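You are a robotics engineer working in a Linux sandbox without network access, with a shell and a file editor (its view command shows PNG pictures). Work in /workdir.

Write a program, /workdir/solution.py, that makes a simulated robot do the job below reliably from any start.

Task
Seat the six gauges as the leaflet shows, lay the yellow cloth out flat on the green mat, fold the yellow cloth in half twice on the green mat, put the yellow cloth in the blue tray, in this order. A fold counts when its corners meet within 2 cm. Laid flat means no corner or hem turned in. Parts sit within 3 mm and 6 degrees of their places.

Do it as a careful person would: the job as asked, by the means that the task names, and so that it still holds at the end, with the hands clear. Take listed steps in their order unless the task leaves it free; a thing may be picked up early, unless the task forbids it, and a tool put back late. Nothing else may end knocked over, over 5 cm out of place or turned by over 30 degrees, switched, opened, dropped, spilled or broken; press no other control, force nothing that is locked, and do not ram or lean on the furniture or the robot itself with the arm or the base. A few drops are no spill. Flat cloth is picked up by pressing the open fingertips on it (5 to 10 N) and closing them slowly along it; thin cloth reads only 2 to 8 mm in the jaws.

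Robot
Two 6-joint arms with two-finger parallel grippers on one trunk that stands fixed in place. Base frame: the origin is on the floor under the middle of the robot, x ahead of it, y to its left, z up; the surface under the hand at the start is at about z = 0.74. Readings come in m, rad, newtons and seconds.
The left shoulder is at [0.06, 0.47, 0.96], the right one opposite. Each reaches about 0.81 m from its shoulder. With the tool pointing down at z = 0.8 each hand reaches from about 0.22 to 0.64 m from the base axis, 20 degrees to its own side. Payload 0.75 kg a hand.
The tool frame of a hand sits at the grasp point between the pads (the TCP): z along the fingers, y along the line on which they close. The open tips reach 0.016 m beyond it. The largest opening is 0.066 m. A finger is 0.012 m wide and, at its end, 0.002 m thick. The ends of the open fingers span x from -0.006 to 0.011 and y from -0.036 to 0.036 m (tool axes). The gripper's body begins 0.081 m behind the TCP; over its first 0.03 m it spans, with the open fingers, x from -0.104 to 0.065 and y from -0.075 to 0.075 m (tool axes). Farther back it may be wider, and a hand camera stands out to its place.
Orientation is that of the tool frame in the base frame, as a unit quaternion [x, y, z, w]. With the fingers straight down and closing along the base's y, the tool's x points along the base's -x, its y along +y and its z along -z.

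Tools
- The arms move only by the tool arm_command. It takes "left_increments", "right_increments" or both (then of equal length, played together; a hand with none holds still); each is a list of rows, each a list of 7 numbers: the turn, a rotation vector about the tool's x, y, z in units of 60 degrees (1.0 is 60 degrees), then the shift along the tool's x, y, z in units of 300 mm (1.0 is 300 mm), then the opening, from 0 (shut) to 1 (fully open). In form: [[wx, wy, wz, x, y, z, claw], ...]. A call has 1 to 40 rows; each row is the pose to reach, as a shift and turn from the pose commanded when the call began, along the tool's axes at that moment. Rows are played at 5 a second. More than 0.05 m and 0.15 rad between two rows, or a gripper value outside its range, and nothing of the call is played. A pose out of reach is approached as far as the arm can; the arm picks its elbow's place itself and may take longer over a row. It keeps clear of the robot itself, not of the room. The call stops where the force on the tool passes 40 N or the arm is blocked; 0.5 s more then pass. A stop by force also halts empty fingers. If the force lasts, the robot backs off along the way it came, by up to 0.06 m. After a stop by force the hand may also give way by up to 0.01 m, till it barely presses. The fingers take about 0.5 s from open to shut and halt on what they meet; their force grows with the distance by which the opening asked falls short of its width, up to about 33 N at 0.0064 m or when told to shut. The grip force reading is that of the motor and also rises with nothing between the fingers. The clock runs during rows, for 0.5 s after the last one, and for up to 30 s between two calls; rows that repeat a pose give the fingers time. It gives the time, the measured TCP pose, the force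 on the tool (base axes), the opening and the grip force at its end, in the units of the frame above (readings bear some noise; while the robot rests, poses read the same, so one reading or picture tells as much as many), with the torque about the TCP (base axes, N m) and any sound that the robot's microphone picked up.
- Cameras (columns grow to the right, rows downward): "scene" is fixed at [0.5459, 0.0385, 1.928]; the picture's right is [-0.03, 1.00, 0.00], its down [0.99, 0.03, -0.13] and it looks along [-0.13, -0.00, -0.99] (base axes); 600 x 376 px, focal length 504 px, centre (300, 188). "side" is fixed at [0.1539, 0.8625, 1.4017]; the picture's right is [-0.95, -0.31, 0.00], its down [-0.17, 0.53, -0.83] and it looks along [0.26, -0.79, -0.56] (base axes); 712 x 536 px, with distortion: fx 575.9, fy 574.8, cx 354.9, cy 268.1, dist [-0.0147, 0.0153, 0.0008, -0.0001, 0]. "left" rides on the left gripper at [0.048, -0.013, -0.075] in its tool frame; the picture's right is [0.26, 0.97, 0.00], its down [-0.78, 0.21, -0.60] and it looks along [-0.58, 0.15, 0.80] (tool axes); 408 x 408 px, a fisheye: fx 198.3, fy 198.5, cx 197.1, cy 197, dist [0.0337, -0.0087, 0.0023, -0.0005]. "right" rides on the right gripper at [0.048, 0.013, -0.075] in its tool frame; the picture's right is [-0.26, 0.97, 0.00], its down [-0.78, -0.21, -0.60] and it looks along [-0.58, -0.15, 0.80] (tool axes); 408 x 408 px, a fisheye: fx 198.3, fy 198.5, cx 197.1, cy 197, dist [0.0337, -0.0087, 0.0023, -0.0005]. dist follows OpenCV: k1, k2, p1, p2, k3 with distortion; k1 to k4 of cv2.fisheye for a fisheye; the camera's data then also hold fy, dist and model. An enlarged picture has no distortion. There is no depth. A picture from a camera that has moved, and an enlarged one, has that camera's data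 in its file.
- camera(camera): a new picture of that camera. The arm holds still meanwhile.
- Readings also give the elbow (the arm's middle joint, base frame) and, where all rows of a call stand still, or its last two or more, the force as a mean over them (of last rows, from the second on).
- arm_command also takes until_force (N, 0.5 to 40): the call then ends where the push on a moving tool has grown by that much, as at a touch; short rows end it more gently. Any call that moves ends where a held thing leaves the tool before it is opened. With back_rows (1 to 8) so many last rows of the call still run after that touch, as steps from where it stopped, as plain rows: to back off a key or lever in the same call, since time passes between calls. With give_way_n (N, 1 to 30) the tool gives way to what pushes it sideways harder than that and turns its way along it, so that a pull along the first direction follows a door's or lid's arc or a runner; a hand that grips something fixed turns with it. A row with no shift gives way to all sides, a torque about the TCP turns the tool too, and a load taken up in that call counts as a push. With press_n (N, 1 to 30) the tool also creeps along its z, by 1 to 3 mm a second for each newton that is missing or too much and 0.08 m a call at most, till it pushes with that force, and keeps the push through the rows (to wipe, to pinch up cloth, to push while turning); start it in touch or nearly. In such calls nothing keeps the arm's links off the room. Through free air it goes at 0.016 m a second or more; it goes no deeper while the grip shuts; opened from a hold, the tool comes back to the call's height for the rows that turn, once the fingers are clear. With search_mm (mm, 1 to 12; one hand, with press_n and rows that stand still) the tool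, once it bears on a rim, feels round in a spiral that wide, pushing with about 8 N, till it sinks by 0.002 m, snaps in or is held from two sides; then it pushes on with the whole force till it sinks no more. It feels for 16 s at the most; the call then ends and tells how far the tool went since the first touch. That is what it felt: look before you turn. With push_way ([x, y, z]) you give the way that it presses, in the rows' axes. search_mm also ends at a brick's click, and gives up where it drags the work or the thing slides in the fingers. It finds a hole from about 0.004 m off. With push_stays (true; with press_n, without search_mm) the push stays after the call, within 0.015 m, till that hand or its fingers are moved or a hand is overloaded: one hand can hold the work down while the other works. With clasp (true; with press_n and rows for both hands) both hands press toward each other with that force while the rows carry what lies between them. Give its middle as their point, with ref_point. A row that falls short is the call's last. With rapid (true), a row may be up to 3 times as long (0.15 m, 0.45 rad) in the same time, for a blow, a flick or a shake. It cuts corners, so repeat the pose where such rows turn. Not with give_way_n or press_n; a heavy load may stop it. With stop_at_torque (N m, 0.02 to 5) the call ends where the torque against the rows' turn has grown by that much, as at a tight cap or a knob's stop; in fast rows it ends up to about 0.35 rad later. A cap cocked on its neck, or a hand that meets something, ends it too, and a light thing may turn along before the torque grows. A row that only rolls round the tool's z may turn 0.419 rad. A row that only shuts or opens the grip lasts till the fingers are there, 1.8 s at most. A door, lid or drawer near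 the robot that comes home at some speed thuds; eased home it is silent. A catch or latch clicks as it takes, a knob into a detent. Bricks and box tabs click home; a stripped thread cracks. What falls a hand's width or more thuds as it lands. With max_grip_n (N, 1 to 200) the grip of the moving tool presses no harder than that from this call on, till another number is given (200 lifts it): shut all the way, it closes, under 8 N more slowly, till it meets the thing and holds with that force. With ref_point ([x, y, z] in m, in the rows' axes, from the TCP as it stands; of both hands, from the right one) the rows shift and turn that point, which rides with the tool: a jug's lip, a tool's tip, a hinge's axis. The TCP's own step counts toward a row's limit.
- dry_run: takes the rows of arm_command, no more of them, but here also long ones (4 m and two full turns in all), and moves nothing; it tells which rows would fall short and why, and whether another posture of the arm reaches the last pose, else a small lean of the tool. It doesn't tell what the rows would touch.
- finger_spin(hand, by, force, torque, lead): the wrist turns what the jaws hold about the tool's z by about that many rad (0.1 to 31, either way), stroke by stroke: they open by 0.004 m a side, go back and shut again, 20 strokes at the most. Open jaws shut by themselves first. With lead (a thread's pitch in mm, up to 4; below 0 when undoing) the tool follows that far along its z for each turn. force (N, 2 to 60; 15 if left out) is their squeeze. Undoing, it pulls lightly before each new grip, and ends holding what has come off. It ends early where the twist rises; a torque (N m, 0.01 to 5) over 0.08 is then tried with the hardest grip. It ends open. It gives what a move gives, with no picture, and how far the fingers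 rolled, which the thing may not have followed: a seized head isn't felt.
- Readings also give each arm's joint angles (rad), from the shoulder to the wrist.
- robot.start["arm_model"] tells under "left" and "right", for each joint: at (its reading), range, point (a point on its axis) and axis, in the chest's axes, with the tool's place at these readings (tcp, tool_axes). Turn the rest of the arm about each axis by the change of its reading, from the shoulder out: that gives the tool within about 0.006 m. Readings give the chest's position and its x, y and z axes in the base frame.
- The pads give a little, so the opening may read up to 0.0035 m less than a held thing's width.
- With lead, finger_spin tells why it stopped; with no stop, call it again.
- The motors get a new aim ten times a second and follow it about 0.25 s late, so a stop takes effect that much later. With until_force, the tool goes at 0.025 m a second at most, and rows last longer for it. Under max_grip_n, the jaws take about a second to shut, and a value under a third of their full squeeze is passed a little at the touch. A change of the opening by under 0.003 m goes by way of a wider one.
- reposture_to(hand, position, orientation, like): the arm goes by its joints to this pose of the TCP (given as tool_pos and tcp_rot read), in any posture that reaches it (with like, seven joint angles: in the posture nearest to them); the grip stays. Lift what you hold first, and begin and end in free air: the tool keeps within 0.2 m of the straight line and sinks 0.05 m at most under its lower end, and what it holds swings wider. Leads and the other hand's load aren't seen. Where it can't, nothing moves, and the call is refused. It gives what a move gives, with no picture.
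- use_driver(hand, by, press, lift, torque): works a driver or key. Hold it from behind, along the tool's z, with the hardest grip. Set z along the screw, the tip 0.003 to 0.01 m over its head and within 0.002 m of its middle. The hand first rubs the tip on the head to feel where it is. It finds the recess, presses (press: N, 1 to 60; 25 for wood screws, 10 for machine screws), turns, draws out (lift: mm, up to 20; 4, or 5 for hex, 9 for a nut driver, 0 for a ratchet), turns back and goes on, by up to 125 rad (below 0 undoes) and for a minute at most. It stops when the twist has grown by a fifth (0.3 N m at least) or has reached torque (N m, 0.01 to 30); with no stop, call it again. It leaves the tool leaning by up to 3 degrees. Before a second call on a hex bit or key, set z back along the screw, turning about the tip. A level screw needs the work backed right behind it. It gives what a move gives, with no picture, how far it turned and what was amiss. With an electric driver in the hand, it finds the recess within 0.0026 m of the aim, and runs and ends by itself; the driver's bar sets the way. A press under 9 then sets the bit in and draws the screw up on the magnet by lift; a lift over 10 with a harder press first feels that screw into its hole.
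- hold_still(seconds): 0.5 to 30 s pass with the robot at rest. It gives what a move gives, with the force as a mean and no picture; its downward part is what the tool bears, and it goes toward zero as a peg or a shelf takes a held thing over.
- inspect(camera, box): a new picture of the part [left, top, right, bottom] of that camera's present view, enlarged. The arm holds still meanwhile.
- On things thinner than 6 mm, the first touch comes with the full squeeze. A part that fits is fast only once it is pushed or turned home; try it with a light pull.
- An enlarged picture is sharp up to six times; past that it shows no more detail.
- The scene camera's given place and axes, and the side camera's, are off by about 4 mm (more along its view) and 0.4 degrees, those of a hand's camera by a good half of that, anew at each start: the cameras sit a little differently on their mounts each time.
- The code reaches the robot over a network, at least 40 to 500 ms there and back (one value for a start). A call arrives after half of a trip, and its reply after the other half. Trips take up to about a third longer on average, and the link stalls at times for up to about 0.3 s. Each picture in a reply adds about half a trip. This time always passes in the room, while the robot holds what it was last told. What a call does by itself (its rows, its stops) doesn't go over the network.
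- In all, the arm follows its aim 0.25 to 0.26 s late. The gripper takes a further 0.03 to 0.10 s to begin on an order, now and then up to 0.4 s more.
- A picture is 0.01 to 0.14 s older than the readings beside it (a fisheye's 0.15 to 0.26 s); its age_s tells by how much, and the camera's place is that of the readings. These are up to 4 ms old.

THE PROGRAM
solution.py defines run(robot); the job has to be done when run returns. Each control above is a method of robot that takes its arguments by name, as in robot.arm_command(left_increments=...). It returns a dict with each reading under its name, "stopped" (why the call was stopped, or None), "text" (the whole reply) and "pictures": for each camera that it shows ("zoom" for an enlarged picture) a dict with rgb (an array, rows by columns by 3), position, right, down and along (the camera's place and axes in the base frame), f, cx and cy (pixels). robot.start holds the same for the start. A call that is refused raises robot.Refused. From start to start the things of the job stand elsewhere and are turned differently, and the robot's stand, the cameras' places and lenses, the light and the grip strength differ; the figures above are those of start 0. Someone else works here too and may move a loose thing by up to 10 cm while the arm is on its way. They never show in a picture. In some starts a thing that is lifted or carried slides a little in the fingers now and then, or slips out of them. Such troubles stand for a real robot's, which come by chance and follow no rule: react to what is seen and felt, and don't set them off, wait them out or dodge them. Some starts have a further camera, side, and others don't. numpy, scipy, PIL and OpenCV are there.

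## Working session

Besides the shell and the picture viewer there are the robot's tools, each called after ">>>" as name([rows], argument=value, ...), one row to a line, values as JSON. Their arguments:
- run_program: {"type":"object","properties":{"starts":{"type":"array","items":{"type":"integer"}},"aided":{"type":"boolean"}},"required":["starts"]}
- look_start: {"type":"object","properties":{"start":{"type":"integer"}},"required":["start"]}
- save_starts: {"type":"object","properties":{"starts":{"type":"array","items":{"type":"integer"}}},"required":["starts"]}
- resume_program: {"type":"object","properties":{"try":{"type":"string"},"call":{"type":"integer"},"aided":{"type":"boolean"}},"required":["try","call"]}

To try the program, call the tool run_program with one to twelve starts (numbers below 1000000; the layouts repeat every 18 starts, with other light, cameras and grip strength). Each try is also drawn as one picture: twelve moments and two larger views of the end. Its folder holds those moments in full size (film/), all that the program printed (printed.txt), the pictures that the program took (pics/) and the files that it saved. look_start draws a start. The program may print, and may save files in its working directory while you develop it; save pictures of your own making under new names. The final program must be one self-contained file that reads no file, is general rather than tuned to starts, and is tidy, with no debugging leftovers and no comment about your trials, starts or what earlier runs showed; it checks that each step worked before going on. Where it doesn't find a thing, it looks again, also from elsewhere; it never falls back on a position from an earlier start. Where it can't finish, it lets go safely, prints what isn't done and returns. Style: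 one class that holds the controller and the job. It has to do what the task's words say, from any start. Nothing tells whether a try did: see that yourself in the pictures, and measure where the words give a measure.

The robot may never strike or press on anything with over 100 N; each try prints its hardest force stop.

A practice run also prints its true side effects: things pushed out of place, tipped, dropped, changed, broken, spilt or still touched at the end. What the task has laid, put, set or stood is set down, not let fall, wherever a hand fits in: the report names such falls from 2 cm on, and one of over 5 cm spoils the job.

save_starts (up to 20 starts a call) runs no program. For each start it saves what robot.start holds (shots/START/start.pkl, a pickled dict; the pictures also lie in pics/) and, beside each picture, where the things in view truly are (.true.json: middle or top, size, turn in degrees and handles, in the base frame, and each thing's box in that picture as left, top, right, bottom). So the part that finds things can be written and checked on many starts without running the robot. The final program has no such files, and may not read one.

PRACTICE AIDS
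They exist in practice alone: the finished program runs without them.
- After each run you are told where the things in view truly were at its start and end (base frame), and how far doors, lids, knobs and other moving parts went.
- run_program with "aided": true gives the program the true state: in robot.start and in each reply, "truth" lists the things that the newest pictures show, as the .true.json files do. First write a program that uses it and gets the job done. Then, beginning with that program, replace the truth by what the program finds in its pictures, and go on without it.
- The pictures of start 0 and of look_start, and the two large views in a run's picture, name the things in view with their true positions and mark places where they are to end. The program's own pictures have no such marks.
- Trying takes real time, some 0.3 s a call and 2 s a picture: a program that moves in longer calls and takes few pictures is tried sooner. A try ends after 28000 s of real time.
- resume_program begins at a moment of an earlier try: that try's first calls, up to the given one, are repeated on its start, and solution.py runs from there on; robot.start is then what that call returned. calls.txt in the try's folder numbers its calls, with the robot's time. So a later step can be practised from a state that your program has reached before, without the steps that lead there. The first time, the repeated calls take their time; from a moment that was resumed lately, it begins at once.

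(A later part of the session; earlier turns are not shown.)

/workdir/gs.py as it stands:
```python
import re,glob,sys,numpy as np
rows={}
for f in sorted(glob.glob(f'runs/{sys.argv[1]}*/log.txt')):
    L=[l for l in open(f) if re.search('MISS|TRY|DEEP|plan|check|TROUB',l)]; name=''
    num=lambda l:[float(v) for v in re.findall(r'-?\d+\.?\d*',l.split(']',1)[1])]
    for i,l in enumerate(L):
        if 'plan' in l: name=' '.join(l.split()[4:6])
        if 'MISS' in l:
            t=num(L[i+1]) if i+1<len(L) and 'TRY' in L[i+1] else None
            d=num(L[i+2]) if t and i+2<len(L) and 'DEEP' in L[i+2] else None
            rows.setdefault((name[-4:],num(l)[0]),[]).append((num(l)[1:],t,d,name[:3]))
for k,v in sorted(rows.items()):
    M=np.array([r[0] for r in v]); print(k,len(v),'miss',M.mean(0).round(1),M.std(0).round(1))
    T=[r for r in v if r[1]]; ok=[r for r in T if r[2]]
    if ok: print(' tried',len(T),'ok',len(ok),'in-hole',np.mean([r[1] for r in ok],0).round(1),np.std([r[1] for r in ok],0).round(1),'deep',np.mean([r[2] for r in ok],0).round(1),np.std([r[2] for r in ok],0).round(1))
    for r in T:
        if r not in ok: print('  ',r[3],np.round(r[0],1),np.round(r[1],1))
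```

```bash
cd /workdir && cat src/p4_gauges.py
```

```text
#BEGIN CONSTANTS
STAND_TOP = 0.77
PEG_TOP = 0.784
STAND_SIZE = np.array([0.112, 0.208])
PLUG_FOOT = 0.022
Gauge = namedtuple("Gauge", "name radius height bore seat seat_radius seat_z rim_z")
GAUGES = (Gauge("green plug", 0.010, 0.076, 0, (0.030, 0.076), 0.0105, 0.754, STAND_TOP),
          Gauge("orange plug", 0.012, 0.076, 0, (0.030, 0.028), 0.0125, 0.754, STAND_TOP),
          Gauge("blue plug", 0.014, 0.076, 0, (0.030, -0.022), 0.0145, 0.754, STAND_TOP),
          Gauge("black plug", 0.016, 0.076, 0, (0.030, -0.074), 0.0165, 0.754, STAND_TOP),
          Gauge("small ring", 0.0215, 0.016, 0.009, (-0.025, 0.048), 0.0086, STAND_TOP, PEG_TOP),
          Gauge("large ring", 0.0265, 0.020, 0.014, (-0.025, -0.044), 0.0136, STAND_TOP, PEG_TOP))
PAD = np.array([0.002, 0.0, 0.008])
ENTRY_LEAN = 10
#END CONSTANTS
    # ---------------------------------------------------------------- seeing the gauges

    @staticmethod
    def edge_field(image):
        """Edges as complex numbers with their direction doubled, about 1 strong along their ridge."""
        down, across = np.gradient(np.log(blur(image.astype(np.float32), 1.0) + 10), axis=(0, 1))
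        field = ((down + 1j * across) ** 2).sum(-1)
        return field / (cv2.dilate(np.abs(field).astype(np.float32), disc(3)) + 0.02 ** 2)

    def is_steel(self, rgb):
        red, yellow, light = self.tints(rgb)
        return (red > -0.2) & (red < 0.11) & (yellow < 0.15) & (yellow > -0.3) & (light > 4.3)

    def find_circle(self, pictures, guess, reach, z, radii, steel=None, step=0.0005, avoid=()):
        """The best place near a guess for concentric level circles with, perhaps, a band of steel: place and score."""
        half = np.ceil((np.ones(2) * reach + max(radii)) / step).astype(int) + 4
        points = self.plane(np.asarray(guess)[:2] - half * step, 2 * half + 1, z, step)
        image = self.mosaic(pictures, points)
        field = self.edge_field(image)
        size = int(max(radii) / step) + 2
        offset = np.arange(-size, size + 1)[:, None] + 1j * np.arange(-size, size + 1)
        rings = sum(np.clip(1 - np.abs(np.abs(offset) - radius / step), 0, 1) for radius in radii)
        kernel = rings / rings.sum() * np.exp(2j * np.angle(offset))
        score = sum(cv2.filter2D(part(field).astype(np.float32), -1, part(kernel)) for part in (np.real, np.imag))
        if steel:
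            band = (np.abs(offset) * step > steel[0]) & (np.abs(offset) * step < steel[1])
            score *= cv2.filter2D(self.is_steel(image).astype(np.float32), -1, band / band.sum())
        score[(np.abs(points[..., :2] - guess[:2]) > reach).any(-1)] = 0
        for middle, radius in avoid:
            score[length(points[..., :2] - middle[:2]) < radius] = 0
        row, column = np.clip(np.unravel_index(score.argmax(), score.shape), 1, np.array(score.shape) - 2)
        near = np.s_[row - 1:row + 2, column - 1:column + 2]
        weight = (score[near] - score[near].min() + 1e-9) ** 2
        return (points[near][..., :2] * weight[..., None]).sum((0, 1)) / weight.sum(), float(score.max())

    def find_gauge(self, pictures, gauge, foot, reach, **more):
        """Where near a guess an upright gauge has its foot, going by its top face: place and score."""
        radii = [gauge.radius, gauge.bore] if gauge.bore else [gauge.radius]
        steel = (max(gauge.bore + 0.002, 0.65 * gauge.radius), gauge.radius - 0.0012)
        place, score = self.find_circle(pictures, foot, reach, foot[2] + gauge.height, radii, steel, **more)
        return at(place, foot[2]), score

    def seat(self, gauge):
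        """Where the foot of a seated gauge is."""
        middle, yaw = self.stand
        return at(middle + gauge.seat @ np.array([way(yaw), way(yaw + 90)]), gauge.seat_z)

    def fit_seats(self, pictures, reach):
        """Fits the stand to its holes and pegs, or to the gauges that sit there. Returns how well each fits."""
        layout, found = np.array([complex(*gauge.seat) for gauge in GAUGES]), []
        for gauge in GAUGES:
            empty = self.find_circle(pictures, self.seat(gauge), reach, gauge.rim_z, [gauge.seat_radius])
            found.append(max(empty, self.find_gauge(pictures, gauge, self.seat(gauge), reach), key=lambda hit: hit[1]))
        marks, scores = np.array([complex(*place[:2]) for place, _ in found]), np.array([score for _, score in found])
        weights = scores ** 4 + 1e-9
        for _ in range(6):
            middles = np.average(layout, weights=weights), np.average(marks, weights=weights)
            spin = np.exp(1j * np.angle((weights * np.conj(layout - middles[0]) * (marks - middles[1])).sum()))
            middle = middles[1] - spin * middles[0]
            weights = scores ** 4 / (1 + (np.abs(middle + spin * layout - marks) / 0.001) ** 2) + 1e-9
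        self.stand = np.array([middle.real, middle.imag]), np.degrees(np.angle(spin))
        return weights ** 0.25

    def find_stand(self, pictures):
        """Finds the brown stand from above."""
        points = self.plane(self.mat + [-0.22, 0.04], (215, 300), STAND_TOP, 0.002)
        red, yellow, light = self.tints(self.mosaic(pictures, points))
        brown = ((red > 0.06) & (red > yellow) & (light < 5.05) & (light > 3.6)).astype(np.uint8)
        brown = largest_blob(cv2.morphologyEx(brown, cv2.MORPH_OPEN, disc(2)))
        if brown.sum() * 0.002 ** 2 < 0.006:
            raise Trouble("the gauge stand is not in view")
        middle, size, angle = cv2.minAreaRect(points[brown][:, :2].astype(np.float32))
        fits = []
        for yaw in angle + 90 * (size[0] > size[1]) + np.array([0, 180]):
            self.stand = np.array(middle), yaw
            fits.append(([self.fit_seats(pictures, reach) for reach in (0.012, 0.003)][-1], self.stand))
        quality, self.stand = max(fits, key=lambda fit: fit[0].sum())
        self.log("stand", quality, *self.stand)  #dbg
        if (quality > 0.4).sum() < 3:
            raise Trouble("the holes and pegs of the gauge stand are not in view")

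    def fit_edges(self, picture, edges, moves, spans, doubts):
        """Lays a model's edges, given as pairs of close points, on those of a picture. Each move tells how
        the points shift with one parameter. Returns the parameters and how well each point then fits."""
        field = self.edge_field(cv2.resize(picture["rgb"], None, fx=2, fy=2, interpolation=cv2.INTER_CUBIC))
        along = np.diff(self.project(picture, edges), axis=1)[:, 0] @ [1j, 1]
        crossing = -np.conj(along / np.abs(along)) ** 2
        moves = np.array([np.broadcast_to(move, edges[:, 0].shape) for move in moves])

        def fits(changes):
            pixels = 2 * self.project(picture, edges[:, 0] + np.tensordot(changes, moves, 1)) + 0.5
            return (ndimage.map_coordinates(field, [pixels[..., 1], pixels[..., 0]], order=1) * crossing).real

        def search(change, chosen, scale, count):
            changes = np.tile(change, (count ** len(chosen), 1))
            grid = list(itertools.product(np.linspace(-scale, scale, count), repeat=len(chosen)))
            changes[:, list(chosen)] += np.array(spans)[list(chosen)] * grid
            scores = fits(changes).mean(1) - 0.01 * np.log1p((changes / doubts) ** 2).sum(1)
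            return scores.max(), changes[scores.argmax()]

        results = []
        for order in ((0, 1), (2, 3)), ((2, 3), (0, 1)), ((0, 2), (1, 3)):
            change = np.zeros(len(moves))
            for chosen in order:
                change = search(change, chosen, 1, 37)[1]
            results.append(search(search(change, (0, 1, 2), 0.2, 9)[1], range(3, len(moves)), 0.3, 9))
        change = max(results, key=lambda result: result[0])[1]
        for scale, chosen in itertools.product((0.15, 0.06, 0.03), itertools.combinations(range(len(moves)), 2)):
            change = search(change, chosen, scale, 7)[1]
        return change, fits(change[None])[0]

    @staticmethod
    def arc(middle, radius, front, side, angles):
        """Edges along a circle."""
        return [[middle + radius * way(angle + nudge) @ [front, side] for nudge in (0, 1)] for angle in angles]

    def fit_stand(self, picture):
        """Fits the stand to a hand camera's picture. Returns how much higher than known it seems from there."""
        middle, yaw = self.stand
        edges = []
        for side in range(4):
            out, along = at(way(yaw + 90 * side), 0), at(way(yaw + 90 * side + 90), 0)
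            centre, half = at(middle, 0) + out * STAND_SIZE[side % 2] / 2, STAND_SIZE[1 - side % 2] / 2 - 0.01
            for z in [STAND_TOP] + [TABLE_Z] * int((picture["place"] - centre) @ out > 0.01):
                edges += [centre + z * UP + np.outer([slide, slide + 0.001], along) for slide in np.arange(-half, half, 0.004)]
        for gauge in GAUGES:
            edges += self.arc(at(self.seat(gauge), gauge.rim_z), gauge.seat_radius, *np.eye(3)[:2], range(0, 360, 20))
        edges = np.array(edges)
        edges = edges[length(self.project(picture, edges[:, 0]) - picture["centre"]) < 205]
        below = at(picture["place"], STAND_TOP)
        change, fits = self.fit_edges(picture, edges, [*np.eye(3)[:2], np.cross(UP, edges[:, 0] - below), UP],
                                      [0.007, 0.007, 0.05, 0.004], [0.004, 0.004, 0.02, 0.002])
        self.log("fit stand", change * [1e3, 1e3, 57.3, 1e3], (fits > 0.6).sum(), len(fits))  #dbg
        if (fits > 0.6).sum() < max(28, 0.15 * len(fits)):
            raise Trouble("the gauge stand is no longer where it stood")
        self.stand = middle + change[:2] + change[2] * np.cross(UP, at(middle, 0) - below)[:2], yaw + np.degrees(change[2])
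        return change[3]

    def fit_held(self, picture, gauge):
        """Fits the held gauge's rims to a picture, to renew its foot and its axis in the tool's axes."""
        place, axes = self.tool_pose("left", picture)
        up = axes @ self.held[1]
        top = place + axes @ self.held[0] + gauge.height * up
        side = unit(np.cross(up, picture["place"] - top))
        front = np.cross(side, up)
        rims = [(0, gauge.radius, 180), (gauge.height, gauge.radius, 66)]
        rims += [(0, gauge.bore, 180)] if gauge.bore else [(0.008, gauge.radius, 60), (gauge.height - PLUG_FOOT, gauge.radius, 110)]
        edges = np.concatenate([self.arc(top - depth * up, radius, front, side, range(-half, half, 6))
                                for depth, radius, half in rims])
        pad = place + axes @ PAD
        moves = [axes[:, 0], axes[:, 2], *(np.cross(axis, edges[:, 0] - pad) for axis in (side, front)), axes[:, 1]]
        change, fits = self.fit_edges(picture, edges, moves, [0.012, 0.012, 0.3, 0.15, 0.002], [0.002, 0.002, 0.05, 0.03, 0.001])
        self.log("held", gauge.name, change * [1e3, 1e3, 57.3, 57.3, 1e3], fits.mean())  #dbg
        if fits.mean() < 0.27:
            raise Trouble(f"the {gauge.name} gauge has shifted in the fingers")
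        swing = turn(change[2:4] @ [side, front] @ axes)
        self.held = PAD + swing @ (self.held[0] - PAD) + change[[0, 4, 1]], swing @ self.held[1]

    def on_stand(self, point, margin=0.0):
        middle, yaw = self.stand
        return (np.abs(np.array([way(yaw), way(yaw + 90)]) @ (point[:2] - middle)) < STAND_SIZE / 2 - margin).all()

    def spot_gauges(self, pictures, middle, reach):
        """Adds the upright gauges that pictures show to those known."""
        for least in (0.65, 0.55, 0.48):
            for gauge in [gauge for gauge in GAUGES[::-1] if gauge not in self.places]:
                taken = [(place, other.radius + gauge.radius - 0.003) for other, place in self.places.items()]
                place, score = self.find_gauge(pictures, gauge, at(middle, TABLE_Z), reach, step=MAP_STEP, avoid=taken)
                if score > least:
                    self.places[gauge] = self.along_sight(pictures[0], gauge, place)

    def along_sight(self, picture, gauge, foot, z=None):
        """The foot of a gauge whose top looks as if it stood at this one, if it is at another height."""
        pixel = self.project(picture, foot + UP * gauge.height)
        if z is None:
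            z = STAND_TOP if self.on_stand(self.along_sight(picture, gauge, foot, STAND_TOP)) else self.ground(foot)
        return at(self.on_plane(picture, pixel, z + gauge.height), z)

    def look_at_gauges(self, pictures=None):
        """Finds the stand, the gauges that stand upright, and the outlines of everything else."""
        low, high = self.mat + [-0.22, 0.0], self.mat + [0.21, 0.64]
        if pictures is None:
            self.park(*HANDS)
            pictures = [self.take("scene")] + self.take_tiles(low, high)
        self.dump("gauges", pictures=pictures, mat=self.mat, truth=self.robot._last.get("truth"))  #dbg
        self.find_stand(pictures)
        self.overhead = pictures[0]
        self.seated = [gauge for gauge in self.seated if self.find_gauge(pictures, gauge, self.seat(gauge), 0.0025)[1] > 0.42]
        self.places = {gauge: self.seat(gauge) for gauge in self.seated}
        self.spot_gauges(pictures, (low + high) / 2, (high - low) / 2)
        for middle in self.mat + [[-0.05, 0.46], [0.06, 0.34], [-0.07, 0.24]]:
            if len(self.places) < len(GAUGES):
                place = at(middle - [0.03, 0], 0.92)
                self.reach_over("left", place, self.easy_axes("left", place, pitch=15), 1.0)
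                picture = self.locate("left")
                for gauge in GAUGES:
                    if gauge not in self.places and self.sits(picture, gauge):
                        self.seated.append(gauge)
                        self.places[gauge] = self.seat(gauge)
                self.spot_gauges([picture], middle, 0.14)
        points = self.plane(low, ((high - low) / 0.002).astype(int), TABLE_Z + 0.01, 0.002)
        things = cv2.morphologyEx(1 - self.is_bench(self.mosaic(pictures, points), 0), cv2.MORPH_OPEN, disc(2))
        seen = cv2.erode(self.sample(pictures[0], points)[1].astype(np.uint8), disc(4)) > 0
        self.outlines = points[(things > cv2.erode(things, disc(1))) & seen][::2, :2]
        self.log("gauges", {g.name: np.round(p, 4).tolist() for g, p in self.places.items()}, len(self.outlines))  #dbg

    def sits(self, picture, gauge):
        """Whether a hand camera's picture shows a gauge fully down in its seat."""
        place, score = self.find_gauge([picture], gauge, self.seat(gauge), 0.005)
        self.log("check", gauge.name, (place - self.seat(gauge)) * 1e3, score)  #dbg
        return score > 0.42 and length(place - self.seat(gauge)) < 0.004

    def posts(self, but=None):
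        """The things around the stand as upright posts, leaving out one gauge."""
        outlines = self.outlines
        if but in self.places:
            outlines = outlines[length(outlines - self.places[but][:2]) > but.radius + 0.008]
        posts = [(x, y, gauge.radius, z + gauge.height) for gauge, (x, y, z) in self.places.items() if gauge != but]
        return np.array(posts + [(*point, 0.001, STAND_TOP) for point in outlines])

    # ---------------------------------------------------------------- handling the gauges

    @staticmethod
    def grip_place(gauge, foot, axes):
        """Where the tool is when it holds a gauge whose foot is at this point."""
        return foot + UP * (0.0125 if gauge.bore else gauge.height - 0.004) - axes @ PAD

    def grip_yaw(self, gauge, foot, pitch, posts, play, lean=0):
        """The best heading for the hand at a gauge with its foot at this point: cost and heading."""
        bearing, best = self.bearing("left", foot), (np.inf, None)
        for swing in sorted(range(-130, 131, 10), key=abs):
            axes, leant = (tool_axes(bearing + swing, pitch - more) for more in (0, lean))
            place = self.grip_place(gauge, foot, axes)
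            distances, bends = np.array([self.stretch("left", place, axes), self.stretch("left", place, leant)]).T
            cost = 0.1 * abs(swing) + 300 * max(0, 0.28 - distances.min()) + 300 * max(0, distances.max() - 0.53)
            cost += 30 * max(0, 0.55 - bends.min())
            if cost < best[0] and 0.2 < distances.min() and distances.max() < 0.57 and 0.3 < bends.min() and bends.max() < 2:
                gap = self.clearance(place, axes, min(MAX_OPENING, 2 * gauge.radius + play), posts)
                cost += 3000 * max(0, 0.008 - gap) + 1000 * (gap < 0.002)
                best = min(best, (cost, bearing + swing))
        return best

    def plan_transfer(self, gauge):
        """Orientations of the hand for taking a gauge and for seating it, with the same lean."""
        if gauge not in self.places:
            raise Trouble(f"the {gauge.name} gauge is not in view")
        posts, plans = self.posts(but=gauge), []
        seat, lean = self.seat(gauge), -ENTRY_LEAN if gauge.bore else ENTRY_LEAN
        for pitch in range(2, 47, 4):
            take = self.grip_yaw(gauge, self.places[gauge], pitch, posts, 0.016)
            put = self.grip_yaw(gauge, seat, pitch, posts[posts[:, 3] > STAND_TOP], 0.006, lean)
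            plans.append((take[0] + put[0] + 0.3 * abs(pitch - 14), pitch, take[1], put[1]))
        cost, pitch, take, put = min(plans)
        self.log("plan", gauge.name, cost, pitch, take, put)  #dbg
        if not np.isfinite(cost):
            raise Trouble(f"the {gauge.name} gauge is out of reach")
        return tool_axes(take, pitch), tool_axes(put, pitch)

    @staticmethod
    def claw_for(gauge, play):
        return min(1.0, (2 * gauge.radius + play) / MAX_OPENING)

    def lower_to(self, grip):
        """Lowers the open left hand to a place, again if it comes to rest beside it."""
        for _ in range(3):
            self.trim("left")
            self.move(pace=0.012, left=[{"to": grip + UP * 0.035}, {"to": grip}])
            miss = self.pose("left")[0] - grip
            if length(miss[:2]) < 0.0025 and abs(miss[2]) < 0.003:
                return

    def hover(self, gauge, axes):
        """Looks at a gauge from just above it. Returns where its foot is, or None if it is in its seat."""
        foot = self.places[gauge]
        raised = self.on_stand(foot, -0.01)
        self.reach_over("left", self.grip_place(gauge, foot, axes) + UP * (0.06 if raised else 0.045), axes, self.claw_for(gauge, 0.016))
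        picture = self.locate("left")
        if raised:
            self.fit_stand(picture)
            if self.sits(picture, gauge):
                return None
            guesses = [self.along_sight(self.overhead, gauge, foot, z) for z in np.arange(TABLE_Z, PEG_TOP + 0.006, 0.002)]
            hits = [self.find_gauge([picture], gauge, guess, 0.003) for guess in guesses]
            foot = max(zip(hits, guesses), key=lambda hit: hit[0][1] - 40 * length(hit[0][0] - hit[1]))[0][0]
        place, score = self.find_gauge([picture], gauge, foot, 0.01)
        self.log("hover", gauge.name, place, (place - foot) * 1e3, score); self.dump("hover", picture=picture, gauge=gauge.name, foot=foot)  #dbg
        if score < 0.42:
            raise Trouble(f"the {gauge.name} gauge is no longer where it stood")
        return place

    def pick_gauge(self, gauge, foot, axes):
        """Grips a gauge that stands upright, and notes its foot and its axis in the tool's axes."""
        self.lower_to(self.grip_place(gauge, foot, axes))
        place, axes = self.pose("left")
        self.move(rest=0, left={"claw": 0, "rows": 2})
        self.log("GRIP", gauge.name, self.opening("left"), (foot - place) @ axes * 1e3)  #dbg
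        if abs(self.opening("left") - 2 * gauge.radius + 0.001) > 0.0025:
            raise Trouble(f"the fingers missed the {gauge.name} gauge")
        self.held = (foot - place) @ axes * [1, 0, 1], UP @ axes

    def sight(self, gauge):
        """Looks at the held gauge and at the stand. Returns where the gauge's foot is from its seat's rim."""
        picture = self.locate("left")
        self.dump("sight", picture=picture, gauge=gauge.name, held=self.held, stand=self.stand)  #dbg
        self.fit_held(picture, gauge)
        rise = self.fit_stand(picture)
        place, axes = self.tool_pose("left", picture)
        self.log("SIGHT", (place + axes @ self.held[0] - at(self.seat(gauge), gauge.rim_z + rise)) * 1e3, np.degrees((axes @ self.held[1])[:2]))  #dbg
        return place + axes @ self.held[0] - at(self.seat(gauge), gauge.rim_z + rise)

    def foot_to(self, point, axes, lean=np.zeros(3)):
        """A waypoint near these tool axes that stands the held gauge on a point, upright but for a lean."""
        foot, up = self.held
        axes = turn(lean) @ turn(np.cross(axes @ up, UP)) @ axes
        return {"to": point - axes @ foot, "axes": axes}

    def enter_seat(self, gauge, axes):
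        """Slides the tilted gauge outward and down to its seat, where its low edge catches and centres it."""
        ahead = unit(at(axes[:, 2], 0))
        frame = np.array([ahead, np.cross(UP, ahead), UP])
        lean = frame[1] * np.radians(-ENTRY_LEAN if gauge.bore else ENTRY_LEAN)
        self.carry(at(self.seat(gauge) - 0.02 * ahead, gauge.rim_z + 0.03), axes)
        self.sight(gauge)
        self.trim("left", self.held[0])
        for aside in (0, 0, 0.0007, -0.0007, 0, 0.0014, -0.0014):
            rim, start = at(self.seat(gauge), gauge.rim_z), np.array([-0.006, aside, 0.004])
            self.move(pace=0.007, left=[self.foot_to(rim + shift @ frame, axes, lean)
                                        for shift in ([-0.018, aside, 0.022], [-0.012, aside, 0.011])])
            self.move(pace=0.004, left={"by": start @ frame - self.sight(gauge)})
            off = frame @ self.sight(gauge) - start
            self.log("MISS", 0, off * 1e3)  #dbg
            if abs(off[1]) < 0.0018 and off[0] < 0.003:
                steps = np.array([[0.005, 0, -0.0037] - off, [0.003, 0, -0.002], [0.0005, 0, -0.003]])
                self.move(pace=0.003, left=[{"by": step @ frame} for step in steps])
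                off = self.sight(gauge)
                self.log("TRY", frame @ off * 1e3, np.degrees(frame[:2] @ self.pose("left")[1] @ self.held[1]))  #dbg
                if length(off[:2]) < 0.003 and off[2] < -0.002:
                    self.move(pace=0.004, left=[self.foot_to(self.seat(gauge) + UP * depth, axes) for depth in (0.009, -0.001)])
                    off = self.sight(gauge)
                    self.log("DEEP", frame @ off * 1e3, np.degrees(frame[:2] @ self.pose("left")[1] @ self.held[1]))  #dbg
                    if length(off[:2]) < 0.004 and gauge.rim_z + off[2] < gauge.seat_z + 0.006:
                        return
            self.move(pace=0.007, rest=0, left={"by": UP * (0.014 - off[2])})
        raise Trouble(f"the {gauge.name} gauge does not enter its seat")

    def release(self, gauge):
        self.held = None
        self.move(rest=0, left={"claw": self.claw_for(gauge, 0.008), "rows": 2})
        self.move(pace=0.015, left={"by": UP * 0.05})

    def carry(self, point, axes):
        """Carries the held gauge, over the others if it is far, until its foot is at a point."""
        place, now_axes = self.goal["left"]
        foot = place + now_axes @ self.held[0]
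        route = [{"by": UP * max(0.0, 0.845 - foot[2])}, self.foot_to(at(point, 0.845), axes)]
        self.move(pace=0.03, left=route * int(length((point - foot)[:2]) > 0.03) + [self.foot_to(point, axes)])

    def set_down(self, gauge):
        """Stands the held gauge on a free place that is in easy reach."""
        posts, axes = self.posts(but=gauge), self.goal["left"][1]
        pitch = np.degrees(np.arccos(-(turn(np.cross(axes @ self.held[1], UP)) @ axes)[2, 2]))
        spots = self.plane(self.mat + [-0.15, 0.06], (8, 14), TABLE_Z, 0.03).reshape(-1, 3)
        room = (length(spots[:, None, :2] - posts[:, :2]) - posts[:, 2]).min(1)
        plans = [(*self.grip_yaw(gauge, spot, pitch, posts, 0.008), index) for index, spot in enumerate(spots)
                 if room[index] > 0.04 and self.on_mat(spot, 0.035) == self.on_mat(spot, -0.035) and not self.on_stand(spot)]
        _, yaw, index = min(plans, key=lambda plan: plan[0] - 200 * min(room[plan[2]], 0.08) - 5 * self.on_mat(spots[plan[2]]))
        foot, axes = at(spots[index], self.ground(spots[index])), tool_axes(yaw, pitch)
        self.carry(foot + UP * 0.03, axes)
        with contextlib.suppress(Trouble):
            self.fit_held(self.locate("left"), gauge)
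        self.trim("left", self.held[0])
        self.move(pace=0.006, left=self.foot_to(foot - UP * 0.002, axes))
        self.release(gauge)

    def seat_gauge(self, gauge):
        """Takes one gauge to its seat; if that fails while it is held, it is set down again."""
        take, put = self.plan_transfer(gauge)
        foot = self.hover(gauge, take)
        if foot is not None:
            self.pick_gauge(gauge, foot, take)
            try:
                self.enter_seat(gauge, put)
            except Trouble as trouble:
                self.log("TROUBLE held", trouble)  #dbg
                if self.opening("left") > gauge.radius:
                    self.set_down(gauge)
                raise
            self.release(gauge)
            picture = self.locate("left")
            self.fit_stand(picture)
            if not self.sits(picture, gauge):
                raise Trouble(f"the {gauge.name} gauge does not sit in its place")
        self.seated.append(gauge)
        self.places[gauge] = self.seat(gauge)

    def seat_gauges(self):
        """Seats the plugs and then the rings, as the leaflet shows, and checks them from above."""
        self.look_at_gauges(self.tiles)
        self.park("right")
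        for _ in range(8):
            try:
                for gauge in GAUGES:
                    if gauge not in self.seated:
                        self.save_state(f"g{self.robot._n}")  #dbg
                        self.seat_gauge(gauge)
            except Trouble as trouble:
                print("Trying again:", trouble)
                self.log("TROUBLE", trouble)  #dbg
                self.held = None
                self.move(rest=0, left={"claw": max(self.claw["left"], min(1.0, (self.opening("left") + 0.008) / MAX_OPENING))})
            self.look_at_gauges()
            if len(self.seated) == len(GAUGES):
                return
        raise Trouble("not all gauges could be seated")
```

```bash
cd /workdir && cat src/p5_cloth.py src/dbg.py exp/common.py exp/e10.py exp/e11.py go.sh lg.sh build.py
```

```text
#BEGIN CONSTANTS
CLOTH_SIDE = 0.30
PINCH_OPENING = 0.05
HELD_CLOTH = 0.0009
CORNER_WEIGHTS = [1, -1, -1, -1, -1, -1, -1, 0]
#END CONSTANTS
    # ---------------------------------------------------------------- seeing the cloth

    def cloth_mask(self, image, points):
        red, yellow, light = self.tints(image)
        sure = (yellow > 0.6) & (red > 0.05) & (red < 0.45) & (light > 3.3)
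        likely = sure | (self.on_mat(points, 0.006) & (red > -0.1) & (yellow > 0.2))
        sure = largest_blob(cv2.morphologyEx(sure.astype(np.uint8), cv2.MORPH_OPEN, disc(2)))
        labels = ndimage.label(cv2.morphologyEx(likely.astype(np.uint8), cv2.MORPH_OPEN, disc(1)))[0]
        return ndimage.binary_fill_holes(np.isin(labels, labels[sure]) & (labels > 0))

    def look_at_cloth(self):
        """The cloth from above, with both hands out of the way."""
        self.park(*HANDS)
        frame = self.take("scene")
        points = self.plane(MAP_ORIGIN, np.array(MAP_SHAPE) // 3, MAT_Z, 3 * MAP_STEP)
        near = np.abs(points[..., :2] - self.mat - [-0.03, -0.15]) < [0.26, 0.5]
        mask = self.cloth_mask(self.mosaic([frame], points) * near.all(-1, keepdims=True), points)
        if mask.sum() * (3 * MAP_STEP) ** 2 < 0.004:
            raise Trouble("the yellow cloth is not in view")
        low, high = points[mask][:, :2].min(0) - 0.03, points[mask][:, :2].max(0) + 0.03
        points = self.plane(low, ((high - low) / MAP_STEP).astype(int), MAT_Z + 0.002)
        tiles = self.take_tiles(low + 0.02, high - 0.02)
        image = self.mosaic([frame] + tiles, points)
        cloth = {"image": image, "origin": low, "mask": self.cloth_mask(image, points)}
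        cloth["outline"] = low + MAP_STEP * outline_of(cloth["mask"])
        cloth["middle"] = points[cloth["mask"]][:, :2].mean(0)
        cloth["area"] = cloth["mask"].sum() * MAP_STEP ** 2
        self.dump("cloth", cloth=cloth, truth=self.truth("yellow cloth"), mat=self.mat)  #dbg
        return cloth

    @staticmethod
    def smooth_outline(mask):
        """A mask's outline in cells, anticlockwise and evenly spaced."""
        outline = ndimage.gaussian_filter1d(outline_of(mask), 1.0, axis=0, mode="wrap")
        if (outline[:, 0] * np.roll(outline[:, 1], -1) - outline[:, 1] * np.roll(outline[:, 0], -1)).sum() < 0:
            outline = outline[::-1]
        outline = np.vstack([outline, outline[:1]])
        run = np.r_[0, np.cumsum(length(np.diff(outline, axis=0)))]
        return np.stack([np.interp(np.arange(0, run[-1] - 0.5), run, column) for column in outline.T], 1)

    def find_tips(self, cloth):
        """The points of the cloth's outline, each with the odds that it is one of the cloth's own corners."""
        outline = self.smooth_outline(cloth["mask"])
        red, _, light = self.tints(cloth["image"], 1.0)
        inside = cv2.erode(cloth["mask"].astype(np.uint8), disc(6)) > 0
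        stripes = np.clip(red - np.median(red[cloth["mask"]]) - 0.03, 0, 0.05) / 0.05
        creases = length(np.stack(np.gradient(blur(light, 1.0)), -1))

        def bend(reach):
            ahead, behind = np.roll(outline, -reach, 0) - outline, outline - np.roll(outline, reach, 0)
            return np.degrees(np.arctan2(behind[:, 0] * ahead[:, 1] - behind[:, 1] * ahead[:, 0], (ahead * behind).sum(1)))

        bends = {reach: bend(reach) for reach in (5, 12, 25, 45)}
        peak = bends[5] + bends[12] + bends[25]
        cells = np.moveaxis(np.indices(inside.shape), 0, -1)
        tips = []
        for index in np.flatnonzero((peak == ndimage.maximum_filter1d(peak, 41, mode="wrap")) & (peak > 70)):
            tip = outline[index]
            sides = [outline[(index + sign * np.arange(4, 41)) % len(outline)] - tip for sign in (1, -1)]
            ways = [unit(side[20] - side[0]) for side in sides]
            inward = heading(ways[0]) + (heading(ways[1]) - heading(ways[0])) % 360 / 2
            along = (cells - tip) @ np.array([way(inward - 45), way(inward + 45)]).T
            cell = inside & (along.max(-1) < 58) & (along.min(-1) > -10)
            near = cell & (along.max(-1) < 40)
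            crooked = sum(np.std(side @ [-straight[1], straight[0]]) for side, straight in zip(sides, ways))
            features = [min(bends[5][index], 75) / 30, abs(bends[12][index] - 88) / 30, max(0, 85 - bends[25][index]) / 30,
                        max(0, bends[25][index] - 95) / 30, np.log(crooked + 0.5),
                        np.sqrt(stripes[cell].mean()) * 5 if cell.any() else 1,
                        np.log(creases[near].mean() * 100 + 0.3) if near.any() else 1, 1.0]
            tips.append({"at": cloth["origin"] + MAP_STEP * tip, "inward": inward, "sharp": bends[25][index] > 60,
                         "features": features,  #dbg
                         "odds": float(np.dot(features, CORNER_WEIGHTS))})
        return tips

    # ---------------------------------------------------------------- handling the cloth

    def plan_pinch(self, hand, point, across, things):
        """The best way to pinch at a point, closing along one of the headings across: its cost and pose."""
        bearing, best = self.bearing(hand, point), (np.inf, None, None)
        for yaw in bearing + np.arange(-100, 101, 5):
            pitch = self.least_pitch(hand, at(point, MAT_Z + 0.015), yaw, most=42)
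            if pitch is None:
                continue
            skew = min(abs(wrap(yaw + 90 - wanted, 180)) + extra for wanted, extra in across)
            cost = skew + 0.3 * pitch + 0.03 * abs(yaw - bearing) + max(0, pitch - 35)
            if cost < best[0]:
                pose = self.tips_to(at(point, self.ground(point)), tool_axes(yaw, pitch))
                if (self.stretch(hand, pose["to"], pose["axes"])[0] > 0.28
                        and self.clearance(pose["to"], pose["axes"], PINCH_OPENING, things) > 0.006):
                    best = cost, yaw, pose
        return best

    def pinch(self, hand, pose, opening=PINCH_OPENING, lift=0.025):
        """Presses the open fingertips on the cloth and closes them slowly. Returns whether they hold it."""
        self.reach_over(hand, pose["to"] + UP * 0.035, pose["axes"], opening / MAX_OPENING)
        self.locate(hand)
        self.trim(hand)
        self.move(pace=0.012, **{hand: {"to": pose["to"] + UP * 0.005}})
        self.press_down(hand, 6)
        try:
            self.move(rest=0, **{hand: {"claw": 0, "rows": 3}})
        except Trouble:
            self.move(rest=0, **{hand: {"claw": 0}})
        self.lift_off(hand, lift)
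        self.log("PINCH", hand, self.opening(hand), self.reading[hand + "_finger_force"])  #dbg
        return self.holds_cloth(hand)

    def holds_cloth(self, hand):
        return self.opening(hand) > HELD_CLOTH

    def trail(self, hand, yaw):
        """Lets the cloth hang from one hand, then draws it out across the mat toward that hand's side."""
        side, route = SIDE[hand], []
        end = 0.15 if hand == "left" else 0.2
        for y, z, x in ((None, 0.95, None), (None, 1.17, None), (-0.14, 1.17, -0.05), (-0.13, 1.08, -0.05),
                        (-0.03, 0.92, -0.05), (0.08, 0.8, -0.06), (end, 0.765, -0.07)):
            point = self.tips(hand) if y is None else self.mat + [x, y * side]
            point = at(point, z)
            while self.least_pitch(hand, point + UP * 0.012, self.bearing(hand, point), most=85) is None:
                point[:2] -= 0.01 * way(self.bearing(hand, point))
            route.append(self.tips_to(point, self.leaning(hand, point, yaw)))
        self.move(pace=0.035, rest=3, **{hand: route[:3]})
        self.move(pace=0.03, **{hand: route[3:]})
        self.let_go(hand)

    def abreast(self, points, span, yaws):
        """Routes for both hands, side by side, whose middle passes through points."""
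        routes = {hand: [] for hand in HANDS}
        for hand, point in itertools.product(HANDS, points):
            point = point + np.array([0, SIDE[hand] * span / 2, 0])
            routes[hand].append(self.tips_to(point, self.leaning(hand, point, yaws[hand])))
        return routes

    def tauten(self, middle, span, yaws):
        """Parts the hands until the cloth between them is taut. Returns the span at which it just is."""
        def measured():
            left, right = (place + axes @ TIPS for place, axes in map(self.pose, HANDS))
            return left[1] - right[1]

        spans = [measured()]
        while span < CLOTH_SIDE + 0.02:
            span += 0.01
            self.move(**self.abreast([middle], span, yaws))
            spans.append(measured())
            if len(spans) > 2 and spans[-1] - spans[-2] < 0.005 and span - spans[-1] > 0.012:
                return spans[-1]
        return None

    # debugging aids (not in the final build)
    def log(self, *a):
        if not hasattr(self, "_f"):
            import time; self._f = open("log.txt", "w"); self._t = time.time(); self._np = 0; self._calls = []
        import time
        fmt = lambda v: np.array2string(np.asarray(v, float), precision=4 if np.abs(v).max() < 1.5 else 1, suppress_small=True, max_line_width=300).replace("\n", "") if isinstance(v, np.ndarray) and v.size else (f"{v:.4g}" if isinstance(v, (float, np.floating)) else str(v))
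        self._f.write(f"[c{self.robot._n} t{self.reading['time_s']:.0f} w{time.time() - self._t:.0f}] " + " ".join(" ".join(fmt(v).split()) for v in a) + "\n"); self._f.flush()

    def trace_call(self, rows, options):
        r = self.reading
        import pickle
        with open("calls.pkl", "ab") as f:
            for h in rows: pickle.dump(dict(h=h, aim=self.inverse(h, *self.aim[h], self.read_joints(h), true=False), q=self.read_joints(h), J=self.forward(h, self.read_joints(h))[2], F=r[h + "_ft_force"], T=r[h + "_torque"], opt=options, stopped=r["stopped"]), f)
        extra = [l for l in r["text"].split("\n") if not l.startswith(("time_s", "left_", "right_", "chest", "left joints", "right joints", "stops so far"))]
        self.log("  mv", len(next(iter(rows.values()))), *[f"{h[0]}:{np.round(self.pose(h)[0], 3).tolist()} e{np.round((self.pose(h)[0] - self.goal[h][0]) * 1e3, 1).tolist()} F{np.round(r[h + '_ft_force']).astype(int).tolist()} w{self.opening(h) * 1e3:.1f} g{r[h + '_finger_force']}".replace(", ", ",") for h in rows], *([options] if options else []), *extra)

    def trace_picture(self, camera, picture):
        pass

    def dump(self, name, **data):
        import pickle
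        self.log("dump", name)
        pickle.dump(data, open(f"d_{self.robot._n:04d}_{name}.pkl", "wb"))

    def save_state(self, name):
        import pickle
        pickle.dump({k: v for k, v in self.__dict__.items() if k not in ("robot", "_f", "_t", "_np", "_calls")}, open(f"state_{name}.pkl", "wb"))
        self.log("STATE", name)

    def truth(self, name):
        for t in self.robot._last.get("truth", []):
            if t["name"] == name: return t

TIP=np.array([0.002,0,0.016])
def tcp(p,axes): return np.asarray(p)-axes@TIP
def corners(j):
    c=j.truth('yellow cloth'); j.log('cloth',c['own_corners'],c['lies_open'],c['top_z']); return np.array(c['own_corners'])
def over(j,r=0.23,c=None,z=0.74):
    c=j.mat if c is None else c
    p=j.take('scene',at(c+r*np.array([[1,1],[1,-1],[-1,1],[-1,-1]]),z)); return p
def side(j,c,r=0.25):
    if 'side' not in j.frames: j.frames['side']=j.wrap_picture(j.robot.start['pictures']['side'] if 'side' in j.robot.start.get('pictures',{}) else j.robot.camera(camera='side')['pictures']['side'],'side')
    px=j.project(j.frames['side'],np.asarray(c)+r*np.array(list(itertools.product([-.6,.6],[-1,1],[-1,1]))))
    return j.enlarge('side',np.clip(px.min(0),0,[690,510]),np.clip(px.max(0),20,[712,536]))

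def touch(j,h,force,rows=5):
    j.move(rest=0,options=dict(press_n=force,push_way=(-UP@j.goal[h][1]).tolist()),**{h:dict(rows=rows)})
def liftoff(j,h,lift=0.03):
    j.move(pace=0.012,**{h:dict(by=UP*lift)})
    dz=j.pose(h)[0][2]-j.goal[h][0][2]; j.aim[h]=(j.aim[h][0]+UP*dz,j.aim[h][1])
def pinch(j,h,xy,axes,opening=0.05,force=6,pics=False,rows=3,lift=0.03,z=None,approach=True):
    g=at(xy,j.ground(xy) if z is None else z); c=opening/MAX_OPENING
    if approach: j.move(**{h:[dict(to=tcp(g,axes)+UP*0.14,axes=axes,claw=c),dict(by=-UP*0.11)]})
    j.settle([h],0.002,0.008,2)
    if approach: j.locate(h)
    j.move(pace=0.012,**{h:dict(to=tcp(g,axes)+UP*0.005)})
    touch(j,h,force)
    if pics: tipzoom(j,h)
    j.move(rest=0,**{h:dict(claw=0,rows=rows)})
    liftoff(j,h,lift)
    if pics: tipzoom(j,h)
def tipgoal(j,h): return j.goal[h][0]+j.goal[h][1]@TIP
def both(j,c,d,pitch=0,yaw=None):
    R={}
    for h in HANDS:
        p=np.asarray(c,float)+[0,SIDE[h]*d/2,0]; A=j.easy_axes(h,p+UP*0.016,None if yaw is None else yaw*SIDE[h],pitch=pitch); R[h]=dict(to=tcp(p,A),axes=A)
    return R
def chain(L): return {h:[l[h] for l in L] for h in L[0]}

def tipzoom(j,h,r=0.045):
    p,A=j.pose(h); return j.take(h,p+(TIP+r*np.array(list(itertools.product([-1,1],[-1.2,1.2],[0]))))@A.T)
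def lean_axes(j,h,p,yaw,least=0):
    b=j.bearing(h,p); n=j.least_pitch(h,np.asarray(p)+UP*0.012,b); n=45 if n is None else n
    return tool_axes(b,max(n,least))@turn([0,0,-np.radians(wrap(yaw-b))])
def pair(j,c,d,yaws,least=0):
    R={}
    for h in HANDS:
        p=np.asarray(c,float)+[0,SIDE[h]*d/2,0]; A=lean_axes(j,h,p,yaws[h],least); R[h]=dict(to=tcp(p,A),axes=A)
    return R
def tauten(j,c,d,yaws):
    def gap(): return sum(SIDE[h]*(j.goal[h][0]-j.pose(h)[0])[1] for h in HANDS)
    j.move(rest=1,**pair(j,c,d+0.008,yaws)); d+=0.008; e0=min(gap(),0.006)
    while d<0.33:
        d+=0.008; j.move(rest=1,**pair(j,c,d,yaws)); e=gap()-e0
        if e>0.009: return d-e-0.003
    return d
def true_corners(j,cloth):
    t=j.truth('yellow cloth'); k=np.array(t['own_corners']); out=[]
    O=cloth['outline']
    for i,c in enumerate(k):
        d=length(O-c[:2]); n=d.argmin()
        if d[n]<0.008 and c[2]<0.765:
            a,b=unit(O[(n+22)%len(O)]-O[n]),unit(O[(n-22)%len(O)]-O[n])
            inside=cloth['mask'][tuple(np.clip(((O[n]+0.01*unit(a+b)-cloth['origin'])/MAP_STEP).astype(int),0,np.array(cloth['mask'].shape)-1))]
            if a@b>-0.6 and inside: out.append(dict(i=i,at=O[n],inward=heading(a+b)))
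    j.log('cloth',k,t['lies_open'],'area',cloth['area']/0.09,'seen',[c['i'] for c in out])
    return out,k
def lay(j,far,span,yaws,rng):
    m=j.mat; sx=1 if far else -1
    start=rng.choice([0.16,0.19]); pace=rng.choice([0.02,0.035,0.048]); shape=rng.integers(3); slack=rng.choice([0,0.008])
    y=np.clip(0,m[1]-0.035,m[1]+0.02)
    X=lambda u,z: np.array([m[0]-0.025+sx*u,y,z])
    prof=[((0.01,0.99),(0.08,0.89),(0.19,0.79),(0.25,0.76)),((0.0,1.02),(0.12,0.95),(0.22,0.85),(0.27,0.78)),((0.0,1.0),(0.03,0.9),(0.10,0.79),(0.17,0.76))][shape]
    j.log('LAY far',far,'start',start,'pace',pace,'shape',shape,'slack',slack,'span',span,yaws['left'],yaws['right'])
    j.move(pace=0.03,rest=3,**j.abreast([X(-start,1.06)],span-slack,yaws))
    j.move(pace=pace,rest=1,**j.abreast([X(u-start,z) for u,z in prof]+[X(0.135,0.752)],span-slack,yaws))
    j.let_go(*HANDS)
def run(robot):
    j=Job(Spy(robot)); j.log('go'); j.survey(); j.calibrate(); m=j.mat; rng=np.random.default_rng(int(robot.start['left_tool_pos'][0]*1e5))
    things=[(m+[0.125,-0.335],np.array([0.104,0.104]),0,0.772),(m+[0.075,0.335],np.array([0.056,0.104]),0,0.83)]
    held=(); nlay=0
    for n in range(11):
      try:
        cloth=j.look_at_cloth(); C,k=true_corners(j,cloth); j.save_state(f'n{n}')
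        best=None
        for a,b in itertools.permutations(C,2):
            d=a['at']-b['at']
            if (a['i']-b['i'])%2==0 or length(d)<0.12 or d[1]<-0.05: continue
            P={}; cost=0
            for h,c in zip(HANDS,(a,b)):
                p=c['at']+0.017*way(c['inward']); e=[c['inward']+45,c['inward']-45]; e.sort(key=lambda v:abs(wrap(v-heading(d),180)))
                P[h]=j.plan_pinch(h,p,[(e[1],0),(c['inward']+90,5),(e[0],10)],things); cost+=P[h][0]
            cost+=200*((a['i'] in held)+(b['i'] in held))+abs(wrap(heading(d)-90))
            if np.isfinite(cost) and j.hand_gap([(P[h][2]['to'],P[h][2]['axes']) for h in HANDS])>0.025 and (best is None or cost<best[0]): best=cost,a,b,P
        if best:
            _,a,b,P=best; j.log('TWO',a['i'],b['i'],[round(wrap(P[h][1]-c['inward'],180)) for h,c in zip(HANDS,(a,b))])
            if not j.pinch('left',P['left'][2]): j.let_go('left'); continue
            if not j.pinch('right',P['right'][2]): j.let_go(*HANDS); continue
            edge=heading(a['at']-b['at'])-90; yaws={h:P[h][1]-edge for h in HANDS}
            far=cloth['area']>0.06 and (a['at']+b['at'])[0]/2>cloth['middle'][0]
            c=at(m+[-0.1 if far else 0.02,0],1.06); mid=(j.tips('left')+j.tips('right'))/2
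            j.move(pace=0.03,**j.abreast([at((mid+c)/2,0.92),c],0.2,yaws))
            span=j.tauten(c,0.2,yaws) or 0.27
            lay(j,far,span,yaws,rng); held=(a['i'],b['i']); nlay+=1
            if nlay>=6: break
        else:
            opts=[(c['at']+0.017*way(c['inward']),c['inward']+90,0 if c['i'] not in held else 50) for c in C]
            O=cloth['outline']
            for t in range(0,360,45):
                p=O[(O@way(t)).argmax()]; opts.append((p-0.012*way(t),t,200+rng.uniform(0,50)))
            plans=[(j.plan_pinch(h,p,[(t,0)],things),h,x,i) for i,(p,t,x) in enumerate(opts) for h in HANDS]
            (cost,yaw,pose),h,x,i=min(plans,key=lambda v:0.3*v[0][0]+v[2]); j.log('ONE',h,C[i]['i'] if i<len(C) else None,cost)
            held=(C[i]['i'],) if i<len(C) else ()
            if not j.pinch(h,pose): j.let_go(h); continue
            j.trail(h,yaw)
      except Trouble as e:
        j.log('TROUBLE',e); j.let_go(*HANDS)
    cloth=j.look_at_cloth(); true_corners(j,cloth); j.save_state('end')
def run(robot):
    j=Job(Spy(robot)); j.log('go'); j.survey(); j.calibrate()
    try: j.seat_gauges(); j.log('DONE')
    except Trouble as e: j.log('TROUBLE end',e)
    j.save_state('end')
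#!/bin/bash
cd /workdir; cat exp/common.py exp/$1.py > tmp/e.py; python3 build.py tmp/e.py; python3 -m py_compile solution.py
#!/bin/bash
# lg.sh [start] : log of newest run
cd /workdir; d=$(ls -d runs/*_start${1:-*} | tail -1); cut -c1-${W:-200} $d/log.txt | tr -s ' '
"""build.py [final | experiment.py]"""
import sys,glob,re,os
os.chdir('/workdir')
arg=sys.argv[1] if len(sys.argv)>1 else None
parts=[open(f).read() for f in sorted(glob.glob('src/p*.py'))]
consts=''; inits=''
for i,p in enumerate(parts):
    m=re.search(r'#BEGIN CONSTANTS\n(.*?)#END CONSTANTS\n',p,re.S)
    if m: consts+='\n'+m.group(1); p=p.replace(m.group(0),'')
    parts[i]=p
src=''.join(parts).replace('#CONSTANTS\n',consts).replace('        #INIT\n',open('src/init.txt').read())
if arg=='final':
    src='\n'.join(l for l in src.split('\n') if '#dbg' not in l).rstrip()+'\n\n\ndef run(robot):\n    Job(robot).run()\n'
    open('solution.py','w').write(src)
else:
    src+=open('src/dbg.py').read()+'''
class Spy:
    def __init__(s,r): s.r=r; s.start=r.start; s.Refused=r.Refused; s._n=0; s._last=r.start
    def __getattr__(s,k):
        def f(**kw):
            s._n+=1; o=getattr(s.r,k)(**kw)
            if 'truth' in o: s._last=o
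            return o
        return f
def restore(robot,path):
    import pickle
    j=Job.__new__(Job); j.__dict__.update(pickle.load(open(path,'rb'))); j.robot=Spy(robot)
    j.seated=[BYNAME[g[0]] for g in getattr(j,'seated',[])]
    for k in ('places',): setattr(j,k,{BYNAME[g[0]]:v for g,v in getattr(j,k,{}).items()})
    j.__dict__.setdefault('offset',{h:np.zeros(3) for h in HANDS})
    return j
BYNAME={g.name:g for g in GAUGES}
import copyreg; copyreg.pickle(Gauge,lambda g:(tuple,(tuple(g),)))
cv2.setNumThreads(1)
'''
    open('dev.py','w').write(src)
    open('solution.py','w').write(src+(open(arg).read() if arg else 'def run(robot):\n    Job(Spy(robot)).run()\n'))
```

```bash
cd /workdir && python3 gs.py 028 | cut -c1-170 | head -90; ls runs | tail -8; grep -h "plan \|TROUBLE" runs/028_start22/log.txt | cut -c1-160
```

```text
('plug', 0.0) 43 miss [-0.6  0.1  0. ] [1.6 1.1 0.8]
 tried 39 ok 20 in-hole [-1.  -0.2 -3.  13.6  0.1] [0.7 0.4 0.8 1.4 0.4] deep [ -0.2  -0.1 -14.6   0.6   0.1] [2.5 0.6 2.  1.5 0.4]
   ora [-1.2  0.9 -0.4] [-1.9 -0.6 -0.9 12.5  0.2]
   gre [0.5 0.6 1.1] [ 0.3 -0.9 -0.8 10.3 -1.2]
   ora [ 1.1  1.7 -1. ] [-1.9  0.2  2.4 11.4 -0.5]
   blu [0.5 0.  0.3] [-1.8 -0.2 -0.4 13.8 -0. ]
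   bla [ 0.4 -0.3 -1. ] [-0.5  0.  -1.2 12.6  0.1]
   bla [ 1.  -0.5  0.5] [-2.4 -0.4  1.2 10.1  1. ]
   bla [-1.3 -0.7  0.3] [-1.1 -0.4  0.7  9.9  1.2]
   gre [-1.4  0.   1. ] [-1.2 -1.  -0.7 12.6 -0.3]
   blu [-1.3 -0.9  0.9] [-1.  -0.3 -1.8 16.4  0.3]
   bla [-2.   1.5 -0.8] [-1.3 -0.5 -1.3 12.2 -0.3]
   ora [-0.6  0.9  0.1] [-1.3 -0.1 -1.9 11.5 -0.1]
   ora [ 0.1  0.8 -0.2] [-1.6 -0.1 -0.7 13.6 -0.1]
   ora [-0.5  0.8 -0.8] [-1.6 -0.1  0.  11.3  0.3]
   blu [-3.4  0.5  0. ] [-0.3 -0.6 -1.1 12.  -0.1]
   blu [-2.8  0.4 -1.7] [-1.4 -0.7  1.9 10.8  0.5]
   blu [ 0.5 -1.7 -1.5] [ 0.8 -1.5 -1.3 11.2  1.9]
   blu [ 0.1  0.4 -0.4] [-1.9 -0.1 -0.   9.8 -0.3]
   blu [-0.7  0.3  0.2] [-2.3 -0.2  1.6 12.1 -0.5]
   blu [ 0.3 -0.1 -0.2] [-1.6 -0.2 -1.7 15.4 -0.3]
('ring', 0.0) 32 miss [-0.4 -0.2  0.2] [1.5 1.3 1.2]
 tried 28 ok 9 in-hole [ 0.2  0.1 -4.4 -7.3  0.5] [1.4 0.5 1.4 4.8 0.4] deep [  0.3  -0.3 -11.4  -0.   -0. ] [1.3 0.6 2.9 1.1 0.6]
   sma [ 0.5 -1.3  0.5] [  5.5  -0.6  -5.4 -10.1   0.9]
   sma [ 0.2 -0.8  2.1] [  2.   -0.4  -1.6 -10.4   0.3]
   sma [ 0.6 -0.5  0.8] [ 3.1 -0.7 -2.4 -7.   0.3]
   lar [-1.9  1.  -1.9] [ 7.  -0.6  1.3 -8.9 -0.2]
   sma [-0.  -0.5 -1. ] [ 6.9 -0.8 -4.3 -9.7  1. ]
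   sma [-0.8  0.3 -0.9] [ 6.  -0.6 -3.7 -8.6  0.2]
   sma [-0.   0.9  0.7] [-0.2  0.  -1.5  1.   1.6]
   sma [ 0.1 -0.4  0.4] [-0.9 -0.2 -0.8 -1.3 -0. ]
   sma [ 0.3 -0.7 -0.6] [ 8.7  0.9 -5.6 -9.   0.8]
   sma [-0.3 -1.4 -0.4] [  4.1  -0.5  -4.4 -10.    1. ]
   sma [-0.3 -1.7 -0.4] [ 3.6  1.4 -4.6 -9.3  0.5]
   sma [-0.7 -1.4  0.9] [ 3.6 -0.  -4.7 -9.6  1. ]
   sma [0.6 0.5 1.1] [ 0.7 -1.  -0.1 -7.9  0.1]
   sma [ 0.2 -0.1 -0.3] [ 0.6 -0.6 -0.7 -7.5 -0.1]
   sma [-0.7 -1.1 -0.2] [ 0.9  1.5 -0.5 -7.9  0.4]
   sma [-0.1 -0.7  0.3] [ 0.3 -1.8  1.  -8.7  0.6]
   sma [-0.1 -0.5 -0.8] [ 0.6 -0.2  0.5 -9.7  0.2]
   sma [-0.9  0.5 -0.8] [ 0.6  0.1  0.5 -9.5  0.4]
   sma [ 0.3 -0.4 -1.4] [  0.9  -1.2   1.1 -10.1   0.4]
027_start27
027_start35
027_start38
028_start22
028_start25
028_start31
028_start38
028_start46
[c19 t29 w34] plan green plug 13.14 34 -46.74 -8.054
[c45 t77 w85] plan orange plug 15.43 42 -76.38 17.58
[c69 t121 w139] plan blue plug 17.19 46 -42.04 13.1
[c73 t130 w146] TROUBLE held the left wrist would have to flip
[c73 t130 w146] TROUBLE the left wrist would have to flip
[c89 t154 w170] TROUBLE the blue plug gauge is not in view
[c104 t175 w193] TROUBLE the blue plug gauge is not in view
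[c119 t197 w214] TROUBLE the blue plug gauge is not in view
[c134 t218 w237] TROUBLE the blue plug gauge is not in view
[c149 t240 w258] TROUBLE the blue plug gauge is not in view
[c164 t261 w281] TROUBLE the blue plug gauge is not in view
[c179 t282 w306] TROUBLE the blue plug gauge is not in view
[c194 t303 w330] TROUBLE end not all gauges could be seated
```

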